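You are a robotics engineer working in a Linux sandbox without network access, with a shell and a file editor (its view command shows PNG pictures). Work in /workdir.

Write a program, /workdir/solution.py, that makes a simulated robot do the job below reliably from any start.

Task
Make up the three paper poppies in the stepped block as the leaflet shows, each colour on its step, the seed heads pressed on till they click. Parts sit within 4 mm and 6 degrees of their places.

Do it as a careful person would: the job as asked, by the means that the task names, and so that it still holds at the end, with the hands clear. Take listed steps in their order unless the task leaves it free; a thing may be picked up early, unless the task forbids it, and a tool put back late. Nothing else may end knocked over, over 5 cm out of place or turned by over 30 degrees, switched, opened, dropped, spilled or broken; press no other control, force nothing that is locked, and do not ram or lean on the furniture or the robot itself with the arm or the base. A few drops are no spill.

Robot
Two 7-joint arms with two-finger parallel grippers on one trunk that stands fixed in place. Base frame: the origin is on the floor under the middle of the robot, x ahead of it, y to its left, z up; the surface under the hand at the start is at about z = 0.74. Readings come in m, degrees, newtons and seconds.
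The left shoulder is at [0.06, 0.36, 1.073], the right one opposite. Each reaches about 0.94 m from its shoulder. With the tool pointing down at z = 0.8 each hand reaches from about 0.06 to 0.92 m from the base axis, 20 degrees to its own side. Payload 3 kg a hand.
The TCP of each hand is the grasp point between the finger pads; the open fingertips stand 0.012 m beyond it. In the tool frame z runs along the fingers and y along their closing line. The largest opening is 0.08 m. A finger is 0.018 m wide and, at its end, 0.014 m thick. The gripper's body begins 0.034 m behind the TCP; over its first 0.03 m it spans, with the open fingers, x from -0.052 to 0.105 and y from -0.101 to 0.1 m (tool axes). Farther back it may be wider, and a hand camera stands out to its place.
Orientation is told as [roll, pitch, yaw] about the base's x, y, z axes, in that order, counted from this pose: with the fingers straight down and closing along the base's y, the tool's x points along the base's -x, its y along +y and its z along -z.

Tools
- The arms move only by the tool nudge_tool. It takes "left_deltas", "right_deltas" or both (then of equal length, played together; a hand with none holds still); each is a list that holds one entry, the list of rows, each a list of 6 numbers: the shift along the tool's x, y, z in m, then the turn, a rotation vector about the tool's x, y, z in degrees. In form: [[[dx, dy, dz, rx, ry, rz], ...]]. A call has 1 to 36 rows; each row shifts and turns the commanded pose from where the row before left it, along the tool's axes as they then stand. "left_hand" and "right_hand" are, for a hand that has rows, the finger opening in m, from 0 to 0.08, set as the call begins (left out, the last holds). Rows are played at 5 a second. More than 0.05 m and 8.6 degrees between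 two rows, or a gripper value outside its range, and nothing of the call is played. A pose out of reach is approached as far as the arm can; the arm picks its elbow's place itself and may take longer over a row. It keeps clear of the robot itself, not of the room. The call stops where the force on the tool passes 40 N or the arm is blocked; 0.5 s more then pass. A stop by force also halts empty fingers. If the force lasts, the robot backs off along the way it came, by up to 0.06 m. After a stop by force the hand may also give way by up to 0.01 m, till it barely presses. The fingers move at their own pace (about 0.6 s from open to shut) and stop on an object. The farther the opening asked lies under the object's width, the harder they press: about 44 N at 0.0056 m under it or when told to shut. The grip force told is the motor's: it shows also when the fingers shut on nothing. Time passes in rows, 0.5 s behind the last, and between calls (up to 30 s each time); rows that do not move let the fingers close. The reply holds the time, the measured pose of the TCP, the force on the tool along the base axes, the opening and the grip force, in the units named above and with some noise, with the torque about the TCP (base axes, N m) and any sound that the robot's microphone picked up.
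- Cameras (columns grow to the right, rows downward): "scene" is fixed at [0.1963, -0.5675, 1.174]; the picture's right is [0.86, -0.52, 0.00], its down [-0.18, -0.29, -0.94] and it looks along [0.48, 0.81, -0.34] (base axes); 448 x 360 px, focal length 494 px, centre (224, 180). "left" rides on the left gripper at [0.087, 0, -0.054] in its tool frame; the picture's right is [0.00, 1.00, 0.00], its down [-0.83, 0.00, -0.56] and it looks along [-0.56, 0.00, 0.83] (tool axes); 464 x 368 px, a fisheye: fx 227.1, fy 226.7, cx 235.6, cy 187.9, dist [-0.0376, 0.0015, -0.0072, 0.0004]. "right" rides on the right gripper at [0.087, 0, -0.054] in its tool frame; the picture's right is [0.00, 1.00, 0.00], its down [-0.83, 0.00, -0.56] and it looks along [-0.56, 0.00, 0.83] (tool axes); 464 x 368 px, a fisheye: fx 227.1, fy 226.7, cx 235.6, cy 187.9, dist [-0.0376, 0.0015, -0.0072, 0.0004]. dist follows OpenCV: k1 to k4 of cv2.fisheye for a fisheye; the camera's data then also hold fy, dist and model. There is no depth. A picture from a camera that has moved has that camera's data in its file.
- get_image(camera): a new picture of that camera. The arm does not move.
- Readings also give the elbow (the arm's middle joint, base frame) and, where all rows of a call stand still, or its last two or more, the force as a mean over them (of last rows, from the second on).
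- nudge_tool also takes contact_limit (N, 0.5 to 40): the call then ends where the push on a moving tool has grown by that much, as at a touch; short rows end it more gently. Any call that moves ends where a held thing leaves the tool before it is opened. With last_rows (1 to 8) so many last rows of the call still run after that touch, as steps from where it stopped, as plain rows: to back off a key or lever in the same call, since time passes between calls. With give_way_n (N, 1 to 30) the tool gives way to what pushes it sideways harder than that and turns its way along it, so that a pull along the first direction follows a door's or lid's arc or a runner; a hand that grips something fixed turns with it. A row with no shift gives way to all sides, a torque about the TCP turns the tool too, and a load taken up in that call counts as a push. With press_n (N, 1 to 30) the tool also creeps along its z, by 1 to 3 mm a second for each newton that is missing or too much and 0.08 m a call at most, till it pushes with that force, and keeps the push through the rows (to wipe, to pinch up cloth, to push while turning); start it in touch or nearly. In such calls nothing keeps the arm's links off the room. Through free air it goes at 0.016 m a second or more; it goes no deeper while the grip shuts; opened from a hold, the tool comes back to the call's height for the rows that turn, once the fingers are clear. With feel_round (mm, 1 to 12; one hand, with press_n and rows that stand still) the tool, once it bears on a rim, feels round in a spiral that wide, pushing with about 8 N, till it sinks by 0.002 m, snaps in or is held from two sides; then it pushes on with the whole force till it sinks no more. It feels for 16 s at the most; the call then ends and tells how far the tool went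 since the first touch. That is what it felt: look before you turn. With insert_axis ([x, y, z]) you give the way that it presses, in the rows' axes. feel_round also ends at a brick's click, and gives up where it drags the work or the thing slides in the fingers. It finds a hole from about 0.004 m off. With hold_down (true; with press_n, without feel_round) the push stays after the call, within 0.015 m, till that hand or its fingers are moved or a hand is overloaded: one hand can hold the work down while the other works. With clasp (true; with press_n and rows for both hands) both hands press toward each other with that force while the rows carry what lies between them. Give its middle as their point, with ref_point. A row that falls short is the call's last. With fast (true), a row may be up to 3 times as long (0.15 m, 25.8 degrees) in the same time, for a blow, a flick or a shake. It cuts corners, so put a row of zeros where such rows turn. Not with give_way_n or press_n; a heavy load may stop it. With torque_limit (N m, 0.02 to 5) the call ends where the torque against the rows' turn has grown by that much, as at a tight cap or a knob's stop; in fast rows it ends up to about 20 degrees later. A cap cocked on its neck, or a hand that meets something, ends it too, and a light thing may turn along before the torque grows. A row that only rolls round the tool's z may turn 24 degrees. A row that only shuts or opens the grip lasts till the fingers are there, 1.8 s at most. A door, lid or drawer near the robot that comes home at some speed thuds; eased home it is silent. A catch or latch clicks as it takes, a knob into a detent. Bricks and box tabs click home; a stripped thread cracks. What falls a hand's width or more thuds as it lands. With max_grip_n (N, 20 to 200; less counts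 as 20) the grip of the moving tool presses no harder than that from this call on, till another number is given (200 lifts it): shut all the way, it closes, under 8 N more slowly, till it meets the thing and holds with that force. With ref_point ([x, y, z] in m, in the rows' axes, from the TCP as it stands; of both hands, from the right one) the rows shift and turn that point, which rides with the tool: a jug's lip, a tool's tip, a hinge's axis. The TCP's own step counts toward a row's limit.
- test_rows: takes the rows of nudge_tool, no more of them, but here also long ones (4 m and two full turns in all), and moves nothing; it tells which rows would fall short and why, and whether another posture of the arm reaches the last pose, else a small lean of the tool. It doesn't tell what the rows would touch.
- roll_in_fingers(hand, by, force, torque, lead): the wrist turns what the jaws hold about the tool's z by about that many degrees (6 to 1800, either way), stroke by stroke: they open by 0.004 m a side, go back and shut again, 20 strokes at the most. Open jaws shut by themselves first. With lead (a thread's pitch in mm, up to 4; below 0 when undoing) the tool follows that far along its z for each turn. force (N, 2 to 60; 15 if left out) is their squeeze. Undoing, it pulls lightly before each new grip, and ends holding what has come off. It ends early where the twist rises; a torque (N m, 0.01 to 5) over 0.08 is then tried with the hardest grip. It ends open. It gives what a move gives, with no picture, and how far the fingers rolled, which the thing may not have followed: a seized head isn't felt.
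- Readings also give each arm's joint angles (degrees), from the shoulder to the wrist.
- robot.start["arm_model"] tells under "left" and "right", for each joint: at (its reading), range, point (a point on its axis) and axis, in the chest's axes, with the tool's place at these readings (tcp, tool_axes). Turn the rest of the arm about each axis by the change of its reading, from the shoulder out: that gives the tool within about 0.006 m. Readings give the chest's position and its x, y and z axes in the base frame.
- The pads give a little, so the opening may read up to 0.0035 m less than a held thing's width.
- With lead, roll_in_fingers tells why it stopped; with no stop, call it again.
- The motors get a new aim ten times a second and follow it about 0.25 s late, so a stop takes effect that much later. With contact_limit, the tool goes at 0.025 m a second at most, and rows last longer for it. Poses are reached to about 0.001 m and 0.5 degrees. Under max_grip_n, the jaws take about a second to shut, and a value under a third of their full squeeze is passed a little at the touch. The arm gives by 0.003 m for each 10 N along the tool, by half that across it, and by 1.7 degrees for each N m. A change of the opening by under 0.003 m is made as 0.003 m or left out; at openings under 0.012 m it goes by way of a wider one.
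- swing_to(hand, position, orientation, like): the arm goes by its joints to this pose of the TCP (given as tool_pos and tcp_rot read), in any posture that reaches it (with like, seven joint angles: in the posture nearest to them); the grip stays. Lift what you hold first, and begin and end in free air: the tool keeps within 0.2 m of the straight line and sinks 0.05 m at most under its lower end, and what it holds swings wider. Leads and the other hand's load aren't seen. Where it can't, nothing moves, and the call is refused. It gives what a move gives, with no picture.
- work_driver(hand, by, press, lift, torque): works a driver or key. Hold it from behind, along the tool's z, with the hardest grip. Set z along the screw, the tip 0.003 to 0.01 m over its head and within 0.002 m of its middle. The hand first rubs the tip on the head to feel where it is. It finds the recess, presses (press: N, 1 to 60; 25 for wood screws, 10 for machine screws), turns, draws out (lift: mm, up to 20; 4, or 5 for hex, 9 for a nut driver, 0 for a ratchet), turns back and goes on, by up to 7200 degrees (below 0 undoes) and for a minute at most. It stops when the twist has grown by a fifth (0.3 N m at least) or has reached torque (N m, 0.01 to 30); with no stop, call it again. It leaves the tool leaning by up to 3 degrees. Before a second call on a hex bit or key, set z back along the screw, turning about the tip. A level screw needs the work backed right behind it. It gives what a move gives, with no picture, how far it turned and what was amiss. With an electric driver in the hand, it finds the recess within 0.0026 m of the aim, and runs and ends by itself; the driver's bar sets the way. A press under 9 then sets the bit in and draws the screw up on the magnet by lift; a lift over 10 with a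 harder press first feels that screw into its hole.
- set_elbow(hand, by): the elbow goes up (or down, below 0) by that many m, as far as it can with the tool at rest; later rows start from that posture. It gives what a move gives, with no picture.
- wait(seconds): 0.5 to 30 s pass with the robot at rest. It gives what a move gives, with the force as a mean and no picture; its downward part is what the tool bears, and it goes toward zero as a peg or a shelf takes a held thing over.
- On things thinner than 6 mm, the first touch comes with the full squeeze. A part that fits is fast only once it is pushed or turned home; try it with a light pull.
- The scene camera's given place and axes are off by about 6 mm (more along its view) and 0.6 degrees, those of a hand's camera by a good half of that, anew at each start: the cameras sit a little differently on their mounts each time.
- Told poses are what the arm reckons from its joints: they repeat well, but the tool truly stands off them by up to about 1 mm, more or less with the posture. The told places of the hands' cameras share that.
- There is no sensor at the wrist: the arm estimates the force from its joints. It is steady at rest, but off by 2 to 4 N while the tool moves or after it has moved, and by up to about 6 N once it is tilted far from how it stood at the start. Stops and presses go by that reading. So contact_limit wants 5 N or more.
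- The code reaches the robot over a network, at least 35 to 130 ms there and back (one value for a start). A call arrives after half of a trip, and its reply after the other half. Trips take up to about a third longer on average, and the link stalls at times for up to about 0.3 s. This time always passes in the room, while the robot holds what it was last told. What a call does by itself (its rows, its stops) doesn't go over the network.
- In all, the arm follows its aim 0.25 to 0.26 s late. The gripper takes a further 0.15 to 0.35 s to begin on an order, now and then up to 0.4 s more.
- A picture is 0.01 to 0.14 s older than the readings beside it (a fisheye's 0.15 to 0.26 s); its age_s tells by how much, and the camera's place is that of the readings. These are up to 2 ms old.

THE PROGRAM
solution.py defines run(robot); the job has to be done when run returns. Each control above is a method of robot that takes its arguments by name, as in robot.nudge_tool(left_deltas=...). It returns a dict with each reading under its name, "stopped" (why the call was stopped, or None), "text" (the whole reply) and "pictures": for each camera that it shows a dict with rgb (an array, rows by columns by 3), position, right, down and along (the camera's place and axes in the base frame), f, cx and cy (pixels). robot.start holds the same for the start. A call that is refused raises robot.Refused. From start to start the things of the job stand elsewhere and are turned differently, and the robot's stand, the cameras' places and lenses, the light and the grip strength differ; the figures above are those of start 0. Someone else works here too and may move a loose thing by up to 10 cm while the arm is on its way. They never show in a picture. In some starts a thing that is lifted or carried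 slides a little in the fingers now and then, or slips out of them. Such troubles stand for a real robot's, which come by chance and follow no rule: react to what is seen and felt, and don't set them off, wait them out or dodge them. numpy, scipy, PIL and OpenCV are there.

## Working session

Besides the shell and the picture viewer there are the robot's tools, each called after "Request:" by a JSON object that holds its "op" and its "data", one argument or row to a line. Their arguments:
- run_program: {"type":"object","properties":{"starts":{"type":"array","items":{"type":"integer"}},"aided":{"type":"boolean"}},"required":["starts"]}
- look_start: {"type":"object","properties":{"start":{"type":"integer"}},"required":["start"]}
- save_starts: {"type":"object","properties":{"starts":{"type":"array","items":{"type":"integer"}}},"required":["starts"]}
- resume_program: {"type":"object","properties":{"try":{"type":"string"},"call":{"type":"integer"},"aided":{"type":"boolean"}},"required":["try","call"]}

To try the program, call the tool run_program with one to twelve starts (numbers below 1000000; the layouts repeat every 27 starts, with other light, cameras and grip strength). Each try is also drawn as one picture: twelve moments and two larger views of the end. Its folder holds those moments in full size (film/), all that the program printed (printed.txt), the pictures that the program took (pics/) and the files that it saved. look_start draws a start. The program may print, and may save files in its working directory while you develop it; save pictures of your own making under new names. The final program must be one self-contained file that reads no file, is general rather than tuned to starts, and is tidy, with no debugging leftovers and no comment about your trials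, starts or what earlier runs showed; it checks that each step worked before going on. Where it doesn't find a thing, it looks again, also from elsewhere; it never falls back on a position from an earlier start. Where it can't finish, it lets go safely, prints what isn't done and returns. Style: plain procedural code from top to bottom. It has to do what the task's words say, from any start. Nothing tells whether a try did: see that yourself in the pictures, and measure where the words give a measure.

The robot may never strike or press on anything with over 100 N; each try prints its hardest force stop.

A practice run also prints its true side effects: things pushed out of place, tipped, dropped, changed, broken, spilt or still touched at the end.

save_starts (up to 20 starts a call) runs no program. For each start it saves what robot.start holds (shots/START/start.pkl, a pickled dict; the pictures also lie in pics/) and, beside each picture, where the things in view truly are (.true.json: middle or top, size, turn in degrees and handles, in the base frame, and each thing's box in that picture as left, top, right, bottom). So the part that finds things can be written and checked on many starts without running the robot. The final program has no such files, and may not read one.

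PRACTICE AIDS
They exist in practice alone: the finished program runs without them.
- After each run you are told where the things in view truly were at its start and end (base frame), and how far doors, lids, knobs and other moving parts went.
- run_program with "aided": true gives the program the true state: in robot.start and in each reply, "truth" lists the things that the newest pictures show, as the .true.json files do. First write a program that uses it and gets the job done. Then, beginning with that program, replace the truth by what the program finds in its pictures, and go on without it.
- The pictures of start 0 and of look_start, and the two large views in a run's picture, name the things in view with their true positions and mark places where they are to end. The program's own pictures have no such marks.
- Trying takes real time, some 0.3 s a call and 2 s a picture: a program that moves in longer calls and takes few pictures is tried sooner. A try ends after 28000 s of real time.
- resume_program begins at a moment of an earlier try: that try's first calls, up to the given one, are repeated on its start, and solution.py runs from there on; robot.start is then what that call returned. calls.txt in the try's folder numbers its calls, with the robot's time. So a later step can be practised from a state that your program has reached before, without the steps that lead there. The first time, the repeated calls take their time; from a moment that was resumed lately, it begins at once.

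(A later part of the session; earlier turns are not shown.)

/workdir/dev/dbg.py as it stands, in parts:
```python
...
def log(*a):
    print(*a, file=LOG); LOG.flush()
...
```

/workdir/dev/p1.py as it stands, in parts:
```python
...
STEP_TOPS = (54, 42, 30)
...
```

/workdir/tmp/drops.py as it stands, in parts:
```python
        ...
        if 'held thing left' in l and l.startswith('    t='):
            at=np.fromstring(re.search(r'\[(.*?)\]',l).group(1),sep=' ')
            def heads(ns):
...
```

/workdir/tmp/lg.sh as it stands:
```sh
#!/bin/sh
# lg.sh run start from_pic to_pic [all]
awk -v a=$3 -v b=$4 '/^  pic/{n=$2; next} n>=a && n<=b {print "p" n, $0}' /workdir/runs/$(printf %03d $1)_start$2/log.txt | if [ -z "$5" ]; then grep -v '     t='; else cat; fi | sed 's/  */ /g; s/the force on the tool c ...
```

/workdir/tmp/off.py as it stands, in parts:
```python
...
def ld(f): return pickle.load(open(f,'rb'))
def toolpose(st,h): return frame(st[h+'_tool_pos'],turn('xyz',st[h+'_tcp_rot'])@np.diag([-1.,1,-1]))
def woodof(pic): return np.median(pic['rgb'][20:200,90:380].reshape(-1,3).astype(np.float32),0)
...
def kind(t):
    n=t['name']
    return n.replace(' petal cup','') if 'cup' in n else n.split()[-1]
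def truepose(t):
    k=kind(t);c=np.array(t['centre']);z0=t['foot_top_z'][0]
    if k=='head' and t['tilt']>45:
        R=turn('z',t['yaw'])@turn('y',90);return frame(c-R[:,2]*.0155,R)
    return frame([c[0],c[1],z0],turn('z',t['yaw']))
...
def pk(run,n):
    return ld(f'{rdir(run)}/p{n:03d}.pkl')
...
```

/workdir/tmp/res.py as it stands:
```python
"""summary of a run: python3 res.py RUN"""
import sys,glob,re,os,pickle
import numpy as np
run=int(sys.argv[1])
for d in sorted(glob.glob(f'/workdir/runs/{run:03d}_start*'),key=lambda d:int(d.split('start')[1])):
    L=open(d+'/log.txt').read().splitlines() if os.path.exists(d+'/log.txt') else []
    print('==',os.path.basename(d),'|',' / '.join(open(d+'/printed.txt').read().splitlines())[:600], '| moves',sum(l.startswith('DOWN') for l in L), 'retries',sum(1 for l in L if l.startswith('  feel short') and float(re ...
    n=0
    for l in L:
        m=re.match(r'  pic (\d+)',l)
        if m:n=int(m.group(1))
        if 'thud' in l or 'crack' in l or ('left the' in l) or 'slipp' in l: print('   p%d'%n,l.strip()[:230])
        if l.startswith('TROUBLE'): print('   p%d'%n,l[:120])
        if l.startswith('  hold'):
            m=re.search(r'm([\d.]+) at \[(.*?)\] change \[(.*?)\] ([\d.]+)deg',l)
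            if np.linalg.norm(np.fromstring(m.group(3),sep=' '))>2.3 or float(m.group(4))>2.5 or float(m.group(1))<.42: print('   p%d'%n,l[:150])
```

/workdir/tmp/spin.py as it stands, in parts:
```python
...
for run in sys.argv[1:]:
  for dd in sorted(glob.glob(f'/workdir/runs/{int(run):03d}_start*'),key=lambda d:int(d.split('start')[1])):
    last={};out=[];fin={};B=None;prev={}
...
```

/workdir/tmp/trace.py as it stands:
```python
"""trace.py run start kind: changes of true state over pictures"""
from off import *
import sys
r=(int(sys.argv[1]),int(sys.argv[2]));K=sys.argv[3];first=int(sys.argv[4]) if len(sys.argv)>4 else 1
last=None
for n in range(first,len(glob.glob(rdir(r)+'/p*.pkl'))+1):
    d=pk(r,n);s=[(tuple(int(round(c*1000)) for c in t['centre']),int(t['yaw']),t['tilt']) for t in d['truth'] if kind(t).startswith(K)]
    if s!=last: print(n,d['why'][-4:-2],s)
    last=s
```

Request:
{"op": "run_program", "data": {
  "starts": [79,49,7,17,58,81],
  "aided": true
}}

```text
start 79: the program ran to its end; ended at 1076 s after 746 calls; force stops 0; side effects: none; picture: runs/043_start79/film.png
truly, at the start (base frame, m): stepped block middle [0.665, 0.263, 0.767], turned -93.0 degrees; poppy stem middle [0.76, 0.058, 0.814], turned -94.0 degrees; leaf collar middle [0.459, 0.425, 0.751], turned 81.0 degrees; large orange petal cup middle [0.659, -0.036, 0.754], turned 83.0 degrees; small orange petal cup middle [0.797, 0.444, 0.753], turned 114.0 degrees; poppy stem middle [0.756, 0.006, 0.814], turned -94.0 degrees; leaf collar middle [0.508, 0.311, 0.751], turned -179.0 degrees; large yellow petal cup middle [0.56, 0.386, 0.754], turned 175.0 degrees; small yellow petal cup middle [0.764, 0.146, 0.753], turned -134.0 degrees; poppy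 stem middle [0.752, -0.046, 0.814], turned -94.0 degrees; leaf collar middle [0.494, 0.155, 0.751], turned -118.0 degrees; large pink petal cup middle [0.616, 0.516, 0.754], turned -91.0 degrees; small pink petal cup middle [0.777, 0.283, 0.753], turned -118.0 degrees; seed head middle [0.512, -0.09, 0.749], turned 76.0 degrees; seed head middle [0.824, 0.007, 0.749], turned -132.0 degrees; seed head middle [0.617, 0.077, 0.749], turned -136.0 degrees
truly, at the end (base frame, m): stepped block middle [0.665, 0.263, 0.767], turned -93.0 degrees; poppy stem middle [0.66, 0.169, 0.814], turned -72.0 degrees; leaf collar middle [0.665, 0.264, 0.819], turned 34.0 degrees; large orange petal cup middle [0.67, 0.357, 0.896], turned 124.0 degrees; small orange petal cup middle [0.669, 0.358, 0.903], turned 120.0 degrees; poppy stem middle [0.665, 0.263, 0.826], turned -89.0 degrees; leaf collar middle [0.669, 0.357, 0.831], turned 122.0 degrees; large yellow petal cup middle [0.665, 0.263, 0.884], turned 124.0 degrees; small yellow petal cup middle [0.664, 0.263, 0.891], turned -60.0 degrees; poppy stem middle [0.669, 0.357, 0.838], turned -76.0 degrees; leaf collar middle [0.66, 0.17, 0.807], turned -72.0 degrees; large pink petal cup middle [0.66, 0.17, 0.872], turned -165.0 degrees; small pink petal cup middle [0.66, 0.17, 0.879], turned -147.0 degrees; seed head middle [0.665, 0.263, 0.902], turned -46.0 degrees; seed head middle [0.66, 0.169, 0.89], turned -69.0 degrees; seed head middle [0.669, 0.357, 0.914], turned -38.0 degrees
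The three poppies are made up.
cpu 31 pics 151 calls 543

start 49: the program ran to its end; ended at 1021 s after 703 calls; force stops 0; side effects: none; picture: runs/043_start49/film.png
truly, at the start (base frame, m): stepped block middle [0.667, 0.28, 0.767], turned -90.0 degrees; poppy stem middle [0.808, 0.047, 0.814], turned -85.0 degrees; leaf collar middle [0.405, 0.313, 0.751], turned -100.0 degrees; large orange petal cup middle [0.672, 0.022, 0.754], turned -171.0 degrees; small orange petal cup middle [0.532, 0.354, 0.753], turned 159.0 degrees; poppy stem middle [0.812, -0.005, 0.814], turned -85.0 degrees; leaf collar middle [0.378, 0.091, 0.751], turned -86.0 degrees; large yellow petal cup middle [0.446, 0.51, 0.754], turned -113.0 degrees; small yellow petal cup middle [0.528, 0.237, 0.753], turned 130.0 degrees; poppy stem middle [0.816, -0.056, 0.814], turned -85.0 degrees; leaf collar middle [0.526, 0.144, 0.751], turned 34.0 degrees; large pink petal cup middle [0.77, 0.392, 0.754], turned -15.0 degrees; small pink petal cup middle [0.791, 0.295, 0.753], turned -173.0 degrees; seed head middle [0.665, -0.092, 0.749], turned 138.0 degrees; seed head middle [0.573, -0.079, 0.749], turned -66.0 degrees; seed head middle [0.806, -0.132, 0.749], turned 116.0 degrees
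truly, at the end (base frame, m): stepped block middle [0.667, 0.28, 0.767], turned -90.0 degrees; poppy stem middle [0.668, 0.186, 0.814], turned -93.0 degrees; leaf collar middle [0.668, 0.28, 0.819], turned -146.0 degrees; large orange petal cup middle [0.666, 0.374, 0.896], turned -159.0 degrees; small orange petal cup middle [0.667, 0.374, 0.903], turned 126.0 degrees; poppy stem middle [0.668, 0.28, 0.826], turned -66.0 degrees; leaf collar middle [0.668, 0.187, 0.807], turned -66.0 degrees; large yellow petal cup middle [0.667, 0.281, 0.884], turned -162.0 degrees; small yellow petal cup middle [0.667, 0.28, 0.891], turned 126.0 degrees; poppy stem middle [0.667, 0.374, 0.838], turned -86.0 degrees; leaf collar middle [0.667, 0.374, 0.831], turned 129.0 degrees; large pink petal cup middle [0.668, 0.186, 0.872], turned -73.0 degrees; small pink petal cup middle [0.668, 0.186, 0.879], turned 125.0 degrees; seed head middle [0.668, 0.186, 0.891], turned -72.0 degrees; seed head middle [0.667, 0.374, 0.914], turned -48.0 degrees; seed head middle [0.668, 0.28, 0.902], turned -55.0 degrees
The three poppies are made up.
cpu 32 pics 149 calls 516

start 7: the program ran to its end; ended at 1072 s after 719 calls; force stops 0; side effects: none; picture: runs/043_start7/film.png
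truly, at the start (base frame, m): stepped block middle [0.571, 0.293, 0.767], turned 92.0 degrees; poppy stem middle [0.808, 0.116, 0.814], turned -88.0 degrees; leaf collar middle [0.439, 0.358, 0.751], turned 124.0 degrees; large orange petal cup middle [0.455, 0.15, 0.754], turned -90.0 degrees; small orange petal cup middle [0.803, 0.455, 0.753], turned 32.0 degrees; poppy stem middle [0.81, 0.064, 0.814], turned -88.0 degrees; leaf collar middle [0.496, 0.021, 0.751], turned -103.0 degrees; large yellow petal cup middle [0.498, 0.501, 0.754], turned 76.0 degrees; small yellow petal cup middle [0.733, -0.054, 0.753], turned 5.0 degrees; poppy stem middle [0.813, 0.012, 0.814], turned -88.0 degrees; leaf collar middle [0.589, -0.054, 0.751], turned 21.0 degrees; large pink petal cup middle [0.692, 0.45, 0.754], turned 19.0 degrees; small pink petal cup middle [0.79, 0.241, 0.753], turned -150.0 degrees; seed head middle [0.574, 0.014, 0.749], turned -19.0 degrees; seed head middle [0.413, 0.282, 0.749], turned -62.0 degrees; seed head middle [0.566, 0.099, 0.749], turned -152.0 degrees
truly, at the end (base frame, m): stepped block middle [0.571, 0.293, 0.767], turned 92.0 degrees; poppy stem middle [0.567, 0.388, 0.814], turned -61.0 degrees; leaf collar middle [0.567, 0.387, 0.807], turned 113.0 degrees; large orange petal cup middle [0.574, 0.2, 0.896], turned -54.0 degrees; small orange petal cup middle [0.574, 0.2, 0.903], turned 37.0 degrees; poppy stem middle [0.571, 0.294, 0.826], turned -84.0 degrees; leaf collar middle [0.57, 0.294, 0.819], turned -144.0 degrees; large yellow petal cup middle [0.57, 0.294, 0.884], turned 20.0 degrees; small yellow petal cup middle [0.57, 0.294, 0.891], turned 39.0 degrees; poppy stem middle [0.575, 0.2, 0.838], turned -93.0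 degrees; leaf collar middle [0.575, 0.2, 0.831], turned 128.0 degrees; large pink petal cup middle [0.567, 0.388, 0.872], turned 19.0 degrees; small pink petal cup middle [0.567, 0.388, 0.879], turned -144.0 degrees; seed head middle [0.575, 0.2, 0.914], turned -59.0 degrees; seed head middle [0.571, 0.294, 0.902], turned -68.0 degrees; seed head middle [0.567, 0.388, 0.89], turned -159.0 degrees
stem: the head is not where it was
The three poppies are made up.
cpu 36 pics 160 calls 515

start 17: the program ran to its end; ended at 1239 s after 799 calls; force stops 0; side effects: none; picture: runs/043_start17/film.png
truly, at the start (base frame, m): stepped block middle [0.683, 0.312, 0.767], turned -87.0 degrees; poppy stem middle [0.801, 0.123, 0.814], turned -89.0 degrees; leaf collar middle [0.472, 0.453, 0.751], turned 17.0 degrees; large orange petal cup middle [0.569, 0.133, 0.754], turned -6.0 degrees; small orange petal cup middle [0.795, 0.449, 0.753], turned -62.0 degrees; poppy stem middle [0.802, 0.071, 0.814], turned -89.0 degrees; leaf collar middle [0.44, 0.07, 0.751], turned -75.0 degrees; large yellow petal cup middle [0.41, 0.325, 0.754], turned -127.0 degrees; small yellow petal cup middle [0.58, 0.237, 0.753], turned 180.0 degrees; poppy stem middle [0.802, 0.019, 0.814], turned -89.0 degrees; leaf collar middle [0.711, 0.055, 0.751], turned 100.0 degrees; large pink petal cup middle [0.636, 0.525, 0.754], turned 9.0 degrees; small pink petal cup middle [0.783, 0.309, 0.753], turned 94.0 degrees; seed head middle [0.614, -0.038, 0.749], turned -99.0 degrees; seed head middle [0.642, 0.05, 0.749], turned 180.0 degrees; seed head middle [0.74, -0.081, 0.749], turned 155.0 degrees
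truly, at the end (base frame, m): stepped block middle [0.683, 0.312, 0.767], turned -87.0 degrees; poppy stem middle [0.687, 0.219, 0.814], turned -51.0 degrees; leaf collar middle [0.682, 0.312, 0.819], turned -136.0 degrees; large orange petal cup middle [0.677, 0.407, 0.896], turned 87.0 degrees; small orange petal cup middle [0.678, 0.407, 0.903], turned -52.0 degrees; poppy stem middle [0.683, 0.313, 0.826], turned -61.0 degrees; leaf collar middle [0.687, 0.218, 0.807], turned -65.0 degrees; large yellow petal cup middle [0.683, 0.313, 0.884], turned -147.0 degrees; small yellow petal cup middle [0.682, 0.313, 0.891], turned 129.0 degrees; poppy stem middle [0.678, 0.406, 0.838], turned -95.0 degrees; leaf collar middle [0.677, 0.406, 0.831], turned 128.0 degrees; large pink petal cup middle [0.687, 0.219, 0.872], turned 66.0 degrees; small pink petal cup middle [0.688, 0.218, 0.879], turned 38.0 degrees; seed head middle [0.678, 0.406, 0.914], turned 60.0 degrees; seed head middle [0.683, 0.313, 0.902], turned -41.0 degrees; seed head middle [0.687, 0.219, 0.89], turned -67.0 degrees
stem: the head is not where it was
collar: the left hand did not get there: stopped in row 6 (left hand): the held thing left the tool; the commanded pose is now the measured one
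The three poppies are made up.
cpu 46 pics 176 calls 565

start 58: the program ran to its end; ended at 1131 s after 721 calls; force stops 0; side effects: none; picture: runs/043_start58/film.png
truly, at the start (base frame, m): stepped block middle [0.692, 0.354, 0.767], turned 74.0 degrees; poppy stem middle [0.829, 0.204, 0.814], turned -91.0 degrees; leaf collar middle [0.525, 0.429, 0.751], turned -37.0 degrees; large orange petal cup middle [0.682, 0.132, 0.754], turned -102.0 degrees; small orange petal cup middle [0.834, 0.44, 0.753], turned -56.0 degrees; poppy stem middle [0.828, 0.152, 0.814], turned -91.0 degrees; leaf collar middle [0.428, 0.121, 0.751], turned 40.0 degrees; large yellow petal cup middle [0.654, 0.57, 0.754], turned -9.0 degrees; small yellow petal cup middle [0.502, 0.291, 0.753], turned 30.0 degrees; poppy stem middle [0.827, 0.1, 0.814], turned -91.0 degrees; leaf collar middle [0.577, 0.014, 0.751], turned 50.0 degrees; large pink petal cup middle [0.796, 0.573, 0.754], turned 129.0 degrees; small pink petal cup middle [0.835, 0.282, 0.753], turned -145.0 degrees; seed head middle [0.586, 0.11, 0.749], turned -177.0 degrees; seed head middle [0.863, 0.009, 0.749], turned 49.0 degrees; seed head middle [0.77, 0.005, 0.749], turned -109.0 degrees
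truly, at the end (base frame, m): stepped block middle [0.692, 0.354, 0.767], turned 74.0 degrees; poppy stem middle [0.718, 0.445, 0.814], turned -38.0 degrees; leaf collar middle [0.717, 0.444, 0.807], turned -86.0 degrees; large orange petal cup middle [0.667, 0.264, 0.896], turned -142.0 degrees; small orange petal cup middle [0.666, 0.264, 0.903], turned -70.0 degrees; poppy stem middle [0.692, 0.354, 0.826], turned -50.0 degrees; leaf collar middle [0.667, 0.264, 0.831], turned 109.0 degrees; large yellow petal cup middle [0.692, 0.354, 0.884], turned 3.0 degrees; small yellow petal cup middle [0.692, 0.354, 0.891], turned 20.0 degrees; poppy stem middle [0.667, 0.264, 0.838], turned -101.0 degrees; leaf collar middle [0.693, 0.354, 0.819], turned -156.0 degrees; large pink petal cup middle [0.718, 0.445, 0.872], turned 2.0 degrees; small pink petal cup middle [0.717, 0.445, 0.879], turned -163.0 degrees; seed head middle [0.666, 0.264, 0.914], turned -47.0 degrees; seed head middle [0.718, 0.445, 0.89], turned -20.0 degrees; seed head middle [0.692, 0.354, 0.902], turned -60.0 degrees
The three poppies are made up.
cpu 32 pics 146 calls 534

start 81: the program ran to its end; ended at 1111 s after 775 calls; force stops 0; side effects: none; picture: runs/043_start81/film.png
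truly, at the start (base frame, m): stepped block middle [0.649, 0.236, 0.767], turned -93.0 degrees; poppy stem middle [0.783, 0.013, 0.814], turned -85.0 degrees; leaf collar middle [0.482, 0.094, 0.751], turned -173.0 degrees; large orange petal cup middle [0.643, 0.011, 0.754], turned 101.0 degrees; small orange petal cup middle [0.758, 0.451, 0.753], turned -163.0 degrees; poppy stem middle [0.787, -0.038, 0.814], turned -85.0 degrees; leaf collar middle [0.545, 0.006, 0.751], turned 119.0 degrees; large yellow petal cup middle [0.441, 0.45, 0.754], turned 124.0 degrees; small yellow petal cup middle [0.538, 0.256, 0.753], turned 4.0 degrees; poppy stem middle [0.792, -0.09, 0.814], turned -85.0 degrees; leaf collar middle [0.408, 0.226, 0.751], turned 86.0 degrees; large pink petal cup middle [0.647, 0.482, 0.754], turned 48.0 degrees; small pink petal cup middle [0.766, 0.222, 0.753], turned -37.0 degrees; seed head middle [0.523, 0.334, 0.749], turned 15.0 degrees; seed head middle [0.505, 0.157, 0.749], turned 93.0 degrees; seed head middle [0.551, -0.087, 0.749], turned -5.0 degrees
truly, at the end (base frame, m): stepped block middle [0.649, 0.236, 0.767], turned -93.0 degrees; poppy stem middle [0.644, 0.143, 0.814], turned -96.0 degrees; leaf collar middle [0.649, 0.236, 0.819], turned -146.0 degrees; large orange petal cup middle [0.654, 0.331, 0.896], turned 121.0 degrees; small orange petal cup middle [0.654, 0.331, 0.903], turned -60.0 degrees; poppy stem middle [0.649, 0.236, 0.826], turned -95.0 degrees; leaf collar middle [0.654, 0.33, 0.831], turned 122.0 degrees; large yellow petal cup middle [0.649, 0.237, 0.884], turned 124.0 degrees; small yellow petal cup middle [0.65, 0.237, 0.891], turned -59.0 degrees; poppy stem middle [0.654, 0.33, 0.838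], turned -68.0 degrees; leaf collar middle [0.645, 0.142, 0.807], turned 107.0 degrees; large pink petal cup middle [0.644, 0.143, 0.872], turned 50.0 degrees; small pink petal cup middle [0.645, 0.143, 0.879], turned -58.0 degrees; seed head middle [0.654, 0.33, 0.914], turned -41.0 degrees; seed head middle [0.649, 0.236, 0.902], turned -112.0 degrees; seed head middle [0.644, 0.143, 0.89], turned -76.0 degrees
The three poppies are made up.
cpu 30 pics 151 calls 588
```

```bash
cd /workdir; cd tmp; python3 spin.py 43 | cut -c1-420; python3 res.py 43 | cut -c1-220; cd ..; for s in 49 17; do grep -E 'seated.*(large|small)' runs/043_start$s/log.txt | sed 's/  */ /g' | cut -c1-140; done
```

```text
043_start7 leaf [1, -3, 1] large [-2, 0, -1] small [-1, 1, -2] | p58-59 collar2 -8 (check_sea 1); p60-61 collar2 +9 (check_sea 2); p67-68 collar1 +11 (check_sea 1); p69-70 collar1 -9 (check_sea 2); p76-77 collar0 -5 (check_sea 1); p78-79 collar0 +7 (check_sea 2); p85-86 large2 +14 (check_sea 2); p87-88 large2 -15 (check_sea 3); p94-95 collar1 -3 (check_sea 2); p94-95 large1 -20 (check_sea 2); p96-97 large1 +21 (check
043_start17 leaf [0, 4, 2] large [30, 12, 9] small [-1, 0, -1] | p61-62 collar2 +9 (check_sea 1); p63-64 collar2 -9 (check_sea 2); p83-84 collar1 +9 (check_sea 1); p85-86 collar1 -7 (check_sea 2); p92-93 collar0 +9 (check_sea 1); p94-95 collar0 -8 (check_sea 2); p101-102 large2 +9 (check_sea 2); p103-104 large2 -8 (check_sea 3); p110-111 large1 +24 (check_sea 2); p112-113 large1 -24 (check_sea 3); p119-120 large0 -14
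043_start49 leaf [4, -3, 4] large [3, 0, 17] small [0, 0, -1] | p49-50 collar2 +10 (check_sea 1); p51-52 collar2 -8 (check_sea 2); p58-59 collar1 -7 (check_sea 1); p60-61 collar1 +6 (check_sea 2); p67-68 collar0 +6 (check_sea 1); p69-70 collar0 -6 (check_sea 2); p76-77 large2 +11 (check_sea 2); p78-79 large2 -12 (check_sea 3); p85-86 collar1 -3 (check_sea 2); p85-86 large1 -19 (check_sea 2); p87-88 large1 +18 (check_
043_start58 leaf [0, 3, 0] large [0, 1, 0] small [0, 0, -3] | p46-47 collar2 -10 (check_sea 1); p48-49 collar2 +10 (check_sea 2); p55-56 collar1 -9 (check_sea 1); p57-58 collar1 +9 (check_sea 2); p64-65 collar0 -6 (check_sea 1); p66-67 collar0 +6 (check_sea 2); p73-74 large2 -12 (check_sea 2); p75-76 large2 +11 (check_sea 3); p82-83 large1 +21 (check_sea 2); p82-83 collar1 +3 (check_sea 2); p84-85 large1 -20 (check_s
043_start79 leaf [0, 0, 1] large [1, 1, 0] small [-3, -3, 0] | p51-52 collar2 -7 (check_sea 1); p53-54 collar2 +8 (check_sea 2); p60-61 collar1 +9 (check_sea 1); p62-63 collar1 -6 (check_sea 2); p69-70 collar0 -6 (check_sea 1); p71-72 collar0 +6 (check_sea 2); p78-79 large2 +14 (check_sea 2); p80-81 large2 -15 (check_sea 3); p87-88 large1 -24 (check_sea 2); p89-90 large1 +24 (check_sea 3); p96-97 large0 +17 (check_se
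043_start81 leaf [0, 0, 0] large [-3, 1, -1] small [-3, -2, -1] | p49-50 collar2 +16 (check_sea 1); p51-52 collar2 -7 (check_sea 2); p58-59 collar1 +8 (check_sea 1); p60-61 collar1 -7 (check_sea 2); p69-70 collar0 +10 (check_sea 1); p71-72 collar0 -11 (check_sea 2); p78-79 large2 -20 (check_sea 2); p80-81 large2 +17 (check_sea 3); p87-88 large1 +19 (check_sea 2); p89-90 large1 -18 (check_sea 3); p96-97 large0 +5 (che
== 043_start7 | stem: the head is not where it was / The three poppies are made up. / cpu 36 pics 160 calls 515 | moves 3 retries 0
   p18 TROUBLE the head is not where it was match 0.0
== 043_start17 | stem: the head is not where it was / collar: the left hand did not get there: stopped in row 6 (left hand): the held thing left the tool; the commanded pose is now the measured one / The three poppies ar
   p18 TROUBLE the head is not where it was match 0.0
   p60   hold collar m0.73 at [ 0.9  0.1 21. ] change [0.6 0.1 2.3] 1.8deg est-true [-0.7  0.8  0.4] tilt 1.9/2 yaw 107/-73.0
   p67 t=436 l n=6 move [471.4 452.9 799.5] [0.0, -0.1, 32.4] F [-0.7, 0.2, -0.8] op 0.0044 stopped in row 6 (left hand): the held thing left the tool; the commanded pose is now the measured one
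   p67 TROUBLE the left hand did not get there: stopped in row 6 (left hand): the held thing left the tool; the commanded pose is now the measured one match 0.88
   p67 TROUBLE the left hand did not get there: stopped in row 6 (left hand): the held thing left the tool; the commanded pose 
== 043_start49 | The three poppies are made up. / cpu 32 pics 149 calls 516 | moves 4 retries 1
   p38   hold stem m1.00 at [ 37.7  -0.9 103.5] change [-2.6 -0.9  0. ] 1.6deg est-true [-2.   2.4  0.8] tilt 1.6/0 yaw 0/-85.0
== 043_start58 | The three poppies are made up. / cpu 32 pics 146 calls 534 | moves 3 retries 0
   p99   hold small pink m0.69 at [ 0.6 -0.  26.4] change [ 0.2 -0.  -3.4] 1.5deg est-true [-1.7  1.1  1.5] tilt 1.3/1 yaw 20/-160.0
== 043_start79 | The three poppies are made up. / cpu 31 pics 151 calls 543 | moves 4 retries 0
   p26   hold stem m0.99 at [  3.3  -1.1 110.9] change [ 3.4 -1.1  0.1] 1.8deg est-true [-1.3 -0.8  0.1] tilt 1.7/3 yaw 12/-80.0
== 043_start81 | The three poppies are made up. / cpu 30 pics 151 calls 588 | moves 4 retries 0
 seated m0.93 large pink est-true [0.1 1.1 1.3] tilt 0.4/0 yaw -77/-77.0 miss -12.0
 seated m0.93 large pink est-true [0.8 1.6 1. ] tilt 0.3/0 yaw -90/-89.0 miss 0.3
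 seated m0.92 large yellow est-true [-0.3 0.8 0.2] tilt 0.4/0 yaw -108/180.0 miss 18.8
 seated m0.88 large yellow est-true [-0.4 0.2 0.8] tilt 0.7/0 yaw -91/-162.0 miss 1.4
 seated m0.92 large orange est-true [-0.2 0.3 1. ] tilt 0.3/0 yaw -74/-145.0 miss -15.1
 seated m0.92 large orange est-true [-0.4 0.7 0.8] tilt 0.5/0 yaw -88/-159.0 miss -1.3
 seated m0.86 small pink est-true [-0.4 1. 0.6] tilt 0.2/0 yaw -32/146.0 miss -21.2
 seated m0.90 small pink est-true [-0.3 1.3 0.8] tilt 0.6/0 yaw -52/125.0 miss -1.2
 seated m0.80 small yellow est-true [-0.6 0.6 0.8] tilt 0.9/0 yaw -76/104.0 miss 22.3
 seated m0.89 small yellow est-true [-0.9 0.2 0.8] tilt 0.7/0 yaw -52/126.0 miss -1.2
 seated m0.85 small orange est-true [-0.9 0.6 0.5] tilt 0.9/0 yaw -32/147.0 miss -21.1
 seated m0.85 small orange est-true [-0.8 0.6 0.4] tilt 0.7/0 yaw -54/126.0 miss 0.6
 seated m0.88 large pink est-true [-0.9 0.2 0.4] tilt 0.5/0 yaw -79/66.0 miss -8.2
 seated m0.91 large pink est-true [-1. 0.1 0.5] tilt 0.4/0 yaw -86/58.0 miss -0.3
 seated m0.83 large yellow est-true [-0.6 0.1 1.1] tilt 0.4/0 yaw -135/-135.0 miss -23.5
 seated m0.88 large yellow est-true [-0.9 -0.1 0.6] tilt 0.2/0 yaw -87/-159.0 miss 0.3
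 seated m0.93 large orange est-true [-0.6 -0.2 0.7] tilt 0.5/0 yaw -101/43.0 miss 13.8
 seated m0.92 large orange est-true [-1.2 -0.2 0.7] tilt 0.0/0 yaw -87/58.0 miss 0.4
 seated m0.88 small pink est-true [-1. 1. 1.] tilt 0.2/0 yaw -44/45.0 miss -7.2
 seated m0.87 small pink est-true [-1. 1.5 0.5] tilt 0.2/0 yaw -49/39.0 miss -2.2
 seated m0.83 small yellow est-true [-0.8 0.6 0.7] tilt 0.4/0 yaw -41/139.0 miss -9.9
 seated m0.78 small yellow est-true [ 0.6 -0.1 0.2] tilt 0.6/0 yaw -58/122.0 miss 7.1
 seated m0.83 small yellow est-true [ 0.2 -0.6 0.8] tilt 0.1/0 yaw -50/129.0 miss -0.9
 seated m0.90 small orange est-true [-1.1 -0.9 0. ] tilt 0.3/0 yaw -17/-17.0 miss -33.9
 seated m0.87 small orange est-true [-1.4 -0.3 0.9] tilt 0.1/0 yaw -51/-52.0 miss -0.1
```

```bash
cd /workdir/tmp; python3 spin.py 43 | python3 -c "
import sys,re
for l in sys.stdin:
    a,b=l.split('|');ev=b.split(';');k=[i for i,e in enumerate(ev) if 'small' in e][0]
    print(a,'|',';'.join(re.sub(r'\(check_sea ','(',e) for e in ev[k-2:]).strip())
"; cd ..; W=170 tmp/lg.sh 43 17 65 68 all | head -22; python3 tmp/trace.py 43 17 collar 64 | head -5
```

```text
043_start7 leaf [1, -3, 1] large [-2, 0, -1] small [-1, 1, -2]  | p103-104 large0 -9 (2); p105-106 large0 +9 (3); p113-114 small2 -17 (4); p121-122 small1 -9 (4); p129-130 small0 -11 (4); p131-132 small0 -5 (4)
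p65 seated m0.69 collar est-true [-0.9 0.4 -0.5] tilt 0.6/0 yaw -67/-67.0 miss 0.5
p65 TAKE collar at [470.4 453.1 740.1] build=True [(3.9, 'l', 33, 0), (3.8, 'l', 18, 0), (3.6, 'l', -147, 0)]
p65 t=424 l n=15 move [ 469.7 452.7 1030.7] [0.1, 0.0, 33.0] F [-0.5, 1.0, -0.2] op 0.0253 
p65 t=427 l n=9 move [469.7 453.2 799.2] [0.1, 0.0, 32.9] F [-1.0, 1.4, 1.1] op 0.0253 
p66 close collar v1 m0.93 moved [ 0.8 -0.2 0.2] est-true [-0.8 -0.1 0.2] tilt 0.0/0 yaw 17/17.0
p66 t=428 l n=2 move [471.5 453.6 793.7] [0.1, 0.0, 32.4] F [-0.8, 0.6, 0.1] op 0.0253 
p66 t=430 l n=10 feel_to [471.5 453.3 759.6] [0.1, 0.0, 32.4] F [-1.1, -0.5, 1.9] op 0.0253 
p66 feel short [0.3 0.4 0.4]
p67 close collar v2 m0.88 moved [-0. 0.1 -0. ] est-true [-0.8 -0.1 0.2] tilt 0.0/0 yaw 17/17.0
p67 t=432 l n=2 move [471.5 453.2 759.5] [0.1, 0.0, 32.4] F [-1.0, -0.5, 1.8] op 0.0253 
p67 t=434 l n=7 set_fingers [471.5 453.2 759.5] [0.1, 0.0, 32.4] F [-1.0, -0.6, 1.9] op 0.0166 
p67 t=436 l n=6 move [471.4 452.9 799.5] [0.0, -0.1, 32.4] F [-0.7, 0.2, -0.8] op 0.0044 stopped in row 6 (left hand): the held thing left the tool; the commanded pose is
p67 TROUBLE the left hand did not get there: stopped in row 6 (left hand): the held thing left the tool; the commanded pose is now the measured one match 0.88
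p67 t=440 l n=17 recover [ 470.6 452.6 1029.9] [0.0, -0.1, 32.4] F [-0.1, -0.2, -0.9] op 0.0 
p67 t=441 r n=2 recover [ 420.8 -500.7 1049.5] [0.0, 0.0, 0.2] F [-1.6, -0.4, -0.6] op 0.08 
p67 SURVEY
p67 t=443 l n=7 move [ 419.6 299.3 1049.3] [0.1, 0.1, -0.1] F [-0.4, 1.1, 0.2] op 0.0 
p68 t=445 l n=8 move [ 419.2 550.1 1049.8] [0.1, 0.1, 0.0] F [0.0, 0.2, 0.4] op 0.0 
64 ['g', 'check_seated'] [((472, 453, 751), 17, 0), ((688, 218, 807), -67, 0), ((711, 55, 751), 100, 0)]
68 ['g', 'survey'] [((470, 445, 751), 8, 0), ((688, 218, 807), -67, 0), ((711, 55, 751), 100, 0)]
81 ['put_on', 'sight'] [((661, 326, 928), -146, 2), ((688, 218, 807), -67, 0), ((711, 55, 751), 100, 0)]
82 ['put_on', 'sight'] [((703, 297, 928), -146, 2), ((688, 218, 807), -67, 0), ((711, 55, 751), 100, 0)]
83 ['g', 'put_on'] [((682, 312, 858), -140, 0), ((688, 219, 807), -67, 0), ((711, 55, 751), 100, 0)]Traceback (most recent call last):
  File "<string>", line 4, in <module>
    a,b=l.split('|');ev=b.split(';');k=[i for i,e in enumerate(ev) if 'small' in e][0]
                                       ~~~~~~~~~~~~~~~~~~~~~~~~~~~~~~~~~~~~~~~~~~~~^^^
IndexError: list index out of range
```

```bash
cd /workdir/tmp; python3 spin.py 43 | python3 -c "
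import sys,re
for l in sys.stdin:
    a,b=l.split('|');ev=b.split(';')
    print(a,'|',';'.join(re.sub(r'\(check_sea ','(',e) for e in ev[-8:]).strip())
"; cd ..; W=150 tmp/lg.sh 43 17 126 132 all | grep -v TAKE | head -40
```

```text
043_start7 leaf [1, -3, 1] large [-2, 0, -1] small [-1, 1, -2]  | p94-95 large1 -20 (2); p96-97 large1 +21 (3); p103-104 large0 -9 (2); p105-106 large0 +9 (3); p113-114 small2 -17 (4); p121-122 small1 -9 (4); p129-130 small0 -11 (4); p131-132 small0 -5 (4)
043_start17 leaf [0, 4, 2] large [30, 12, 9] small [-1, 0, -1]  | p112-113 large1 -24 (3); p119-120 large0 -14 (2); p119-120 collar0 -4 (2); p121-122 large0 +15 (3); p127-128 large2 +8 (3); p135-136 large1 +12 (3); p145-146 large0 +29 (3); p145-146 collar0 +3 (3)
043_start49 leaf [4, -3, 4] large [3, 0, 17] small [0, 0, -1]  | p78-79 large2 -12 (3); p85-86 collar1 -3 (2); p85-86 large1 -19 (2); p87-88 large1 +18 (3); p94-95 large0 +17 (2); p94-95 collar0 +3 (2); p96-97 large0 -14 (3); p102-103 large2 +16 (3)
043_start58 leaf [0, 3, 0] large [0, 1, 0] small [0, 0, -3]  | p82-83 large1 +21 (2); p82-83 collar1 +3 (2); p84-85 large1 -20 (3); p91-92 large0 +16 (2); p93-94 large0 -17 (3); p101-102 small2 +13 (4); p109-110 small1 -14 (4); p117-118 small0 -9 (4)
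043_start79 leaf [0, 0, 1] large [1, 1, 0] small [-3, -3, 0]  | p80-81 large2 -15 (3); p87-88 large1 -24 (2); p89-90 large1 +24 (3); p96-97 large0 +17 (2); p98-99 large0 -17 (3); p106-107 small2 -12 (4); p114-115 small1 -20 (4); p122-123 small0 +9 (4)
043_start81 leaf [0, 0, 0] large [-3, 1, -1] small [-3, -2, -1]  | p80-81 large2 +17 (3); p87-88 large1 +19 (2); p89-90 large1 -18 (3); p96-97 large0 +5 (2); p98-99 large0 -5 (3); p106-107 small2 +16 (4); p114-115 small1 +13 (4); p122-123 small0 -18 (4)
p126 t=791 l n=3 move [711.2 227.3 937.7] [-0.1, -0.1, -68.7] F [-0.4, 0.5, 0.6] op 0.0166 
p127 hold small pink m0.69 at [ 0.2 -0.1 30.1] change [ 0. -0.1 0.1] 0.1deg est-true [0.1 0.3 0.1] tilt 0.1/1 yaw 128/41.0
p127 mouth m0.94 [687.6 218.2 882.2] off nominal [-0.1 0.3 1.1]
p127 t=792 l n=2 move [687.3 218. 930.8] [0.4, -0.2, -67.2] F [1.7, 0.6, 0.1] op 0.0166 
p127 t=794 l n=3 move [687.4 218.6 914.9] [-0.2, -0.1, -67.2] F [-0.2, -0.2, 0.7] op 0.0166 
p127 t=795 l n=2 move [687.8 217.6 916.2] [-0.1, -0.1, -67.2] F [-0.1, 0.4, -0.4] op 0.0166 
p127 t=796 l n=2 move [687.4 218.7 914.6] [-0.1, -0.1, -67.2] F [0.1, -0.9, 0.0] op 0.0166 
p127 t=796 l n=2 move [687.9 217.6 915.6] [-0.1, -0.1, -67.2] F [-0.5, -0.5, -0.7] op 0.0168 
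p127 t=798 l n=6 slip_on [688.5 217.6 908.6] [-0.1, -0.1, -67.2] F [-0.1, -0.4, 1.0] op 0.0168 
p127 t=800 l n=5 feel_to [688.7 217.8 896.2] [-0.1, -0.1, -67.2] F [1.0, 0.5, 0.6] op 0.0168 
p127 feel short [0.8 0. 0. ]
p127 probe small True taps 1 off [0. 0.] err [ 0.2 -0.5 0.3] z -16.1
p127 t=801 l n=3 move [688.9 217.8 896.3] [-0.1, -0.1, -77.3] F [-0.8, 0.7, 0.9] op 0.0168 
p127 t=804 l n=7 set_fingers [689. 217.9 896.3] [-0.1, -0.1, -77.3] F [-0.7, 0.8, 1.0] op 0.0053 
p127 t=806 l n=6 move [688.9 217.6 941.6] [-0.1, -0.1, -77.3] F [-0.9, 0.0, -1.7] op 0.0053 
p128 t=807 l n=2 move [664.6 212.7 941.6] [-0.1, -0.1, -77.3] F [0.1, 0.0, -0.2] op 0.0053 
p129 seated m0.88 small pink est-true [-1. 1. 1.] tilt 0.2/0 yaw -44/45.0 miss -7.2
p129 t=808 l n=2 move [688.6 217.8 941.2] [-0.1, -0.1, -77.3] F [-0.1, -0.1, -0.1] op 0.0053 
p129 t=811 l n=13 feel_to [689.1 217.5 895.1] [-0.1, -0.1, -77.3] F [0.6, 0.0, 0.7] op 0.0053 
p129 feel short [ 0.2 -0.3 -0.2]
p129 t=818 l n=7 set_fingers [689.1 217.5 895.1] [-0.1, -0.1, -77.3] F [0.6, 0.0, 0.7] op 0.0154 
p129 t=819 l n=3 move [688.4 217.6 899.8] [-0.1, -0.1, -84.5] F [-0.7, 0.0, -0.4] op 0.0154 
p129 t=820 l n=2 move [688.5 217.8 896.8] [-0.1, -0.1, -84.4] F [-0.4, 0.0, 0.8] op 0.0156 
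p129 t=824 l n=7 set_fingers [688.9 218. 896.8] [-0.1, -0.1, -84.4] F [0.8, -0.6, 0.7] op 0.0041 
p129 t=826 l n=6 move [688.4 218. 941.8] [-0.1, -0.1, -84.4] F [0.6, -0.2, -2.2] op 0.0041 
p130 t=827 l n=2 move [663.1 215.6 940.9] [0.1, -0.1, -84.5] F [1.3, -0.3, 0.4] op 0.0041 
p131 seated m0.87 small pink est-true [-1. 1.5 0.5] tilt 0.2/0 yaw -49/39.0 miss -2.2
p131 t=831 l n=14 move [ 578.4 236.9 1030.1] [0.1, -0.3, -0.1] F [1.6, -1.0, 0.1] op 0.0041 
p131 t=834 l n=9 move [579.2 236.7 809.6] [0.0, 0.0, -0.2] F [-0.5, 0.8, 0.5] op 0.0041 
p132 close small yellow v1 m0.96 moved [0.7 0.4 0.9] est-true [-0.6 -0.2 0.6] tilt 0.0/0 yaw 91/180.0
p132 t=835 l n=2 move [579.3 236.6 804.2] [0.0, 0.0, -0.2] F [0.9, 0.8, 0.4] op 0.0041 
p132 t=838 l n=10 feel_to [579.3 236.9 769.1] [0.1, 0.0, 0.3] F [0.2, -0.5, 1.2] op 0.0041 
p132 feel short [-0.1 0.1 -1. ]
```

```bash
cd /workdir/tmp; cat > gap.py <<'E'
"""gap.py RUN..: true gap under the small cup at its first release, and the turn of the large cup"""
from off import *
import sys,re
R=[]
for run in sys.argv[1:]:
  for dd in sorted(glob.glob(f'/workdir/runs/{int(run):03d}_start*')):
    r=(int(run),int(dd.split('start')[1]));L=open(dd+'/log.txt').read().splitlines();n=0
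    vec=lambda l,k=0: np.fromstring(re.findall(r'\[(.*?)\]',l)[k].replace(',',' '),sep=' ')
    for i,l in enumerate(L):
        if l.startswith('  pic'): n=int(l.split()[1])
        if l.startswith('PUT small'):
            step=int(l.split()[3]);k=' '.join(l.split()[1:3]);pick=[x for x in L[:i] if 'set_fingers' in x][-1]
        if l.startswith('  mouth'): mouth=vec(l)
        if l.startswith('  probe small True'):
            rel=[x for x in L[i:] if 'set_fingers' in x][0];before=L[L.index(rel)-1] if 't=' in L[L.index(rel)-1] else [x for x in L[:i] if 't=' in x][-1]
            offs=[]
            for m in (n-1,n):
                d=pk(r,m);t=[t for t in d['truth'] if kind(t)==k][0];offs.append(d['state'][d['hand']+'_tool_pos'][2]-t['foot_top_z'][0])
            ylarge=[[t for t in pk(r,m)['truth'] if kind(t)==k.replace('small','large')][0] for m in (n,n+1)]
            seat=[t for t in pk(r,n+1)['truth'] if kind(t)==k][0]['foot_top_z'][0]
            z=vec(before)[2];gap=z-1000*np.mean(offs)-1000*seat
            dead=z-vec(pick)[2]-(STEP_TOPS[step]-24+120)
            spin=(ylarge[1]['yaw']-ylarge[0]['yaw']+180)%360-180
            lat=np.linalg.norm(vec(before)[:2]/1000-ylarge[0]['centre'][:2])*1000
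            R.append((gap,dead,spin));print(r,step,'gap %.1f dead %.1f spin %d lat %.1f'%(gap,dead,spin,lat),'F',vec(before,2),'op',pick.split('op')[1][:7]) if abs(spin)>2 else 0
R=np.array(R);print(len(R),'gap',R[:,0].mean().round(2),R[:,0].std().round(2),'gap-dead',(R[:,0]-R[:,1]).mean().round(2),(R[:,0]-R[:,1]).std().round(2));print(np.sort(R[:,0]).round(1))
print(pk(r,n)['truth'][0])
E
python3 gap.py 41; python3 gap.py 43
```

```text
(41, 41) 2 gap -0.1 dead -0.5 spin 5 lat 1.6 F [-1.4  1.3  4.2] op  0.0162
(41, 78) 0 gap -0.8 dead -0.8 spin 11 lat 1.0 F [ 0.  -1.2  1.9] op  0.016 
(41, 85) 2 gap 0.2 dead -0.3 spin 4 lat 0.6 F [-1.4 -0.2  3.2] op  0.0169
(41, 86) 0 gap 0.0 dead -0.3 spin 28 lat 0.1 F [ 0.1 -0.9  0.8] op  0.0161
33 gap 0.1 0.45 gap-dead 0.24 0.3
[-0.8 -0.8 -0.3 -0.3 -0.2 -0.2 -0.2 -0.2 -0.2 -0.2 -0.1 -0.1 -0.1 -0.1 -0.1  0.   0.   0.   0.1  0.1  0.2  0.2  0.2  0.4  0.4  0.4  0.4  0.6  0.6  0.8  0.9  1.   1.3]
{'name': 'stepped block', 'centre': [0.68, 0.242, 0.767], 'size': [0.282, 0.072, 0.054], 'yaw': -85.0, 'tilt': 0, 'foot_top_z': [0.74, 0.794]}
(43, 17) 2 gap -0.1 dead 0.2 spin 8 lat 0.9 F [-0.8  0.7  0.9] op  0.0163
(43, 17) 1 gap 0.1 dead -0.4 spin 12 lat 0.9 F [-0.3 -0.3  2.2] op  0.0163
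(43, 17) 0 gap -0.4 dead -0.4 spin 29 lat 0.2 F [ 0.3 -0.8  3.2] op  0.0159
(43, 49) 2 gap 0.3 dead -0.1 spin 16 lat 1.2 F [-0.6  0.8  1.1] op  0.0161
18 gap 0.74 0.62 gap-dead 0.32 0.34
[-0.4 -0.1  0.1  0.3  0.4  0.5  0.5  0.5  0.5  0.9  0.9  1.   1.   1.1  1.1  1.5  1.5  2.2]
{'name': 'stepped block', 'centre': [0.649, 0.236, 0.767], 'size': [0.282, 0.072, 0.054], 'yaw': -93.0, 'tilt': 0, 'foot_top_z': [0.74, 0.794]}
```

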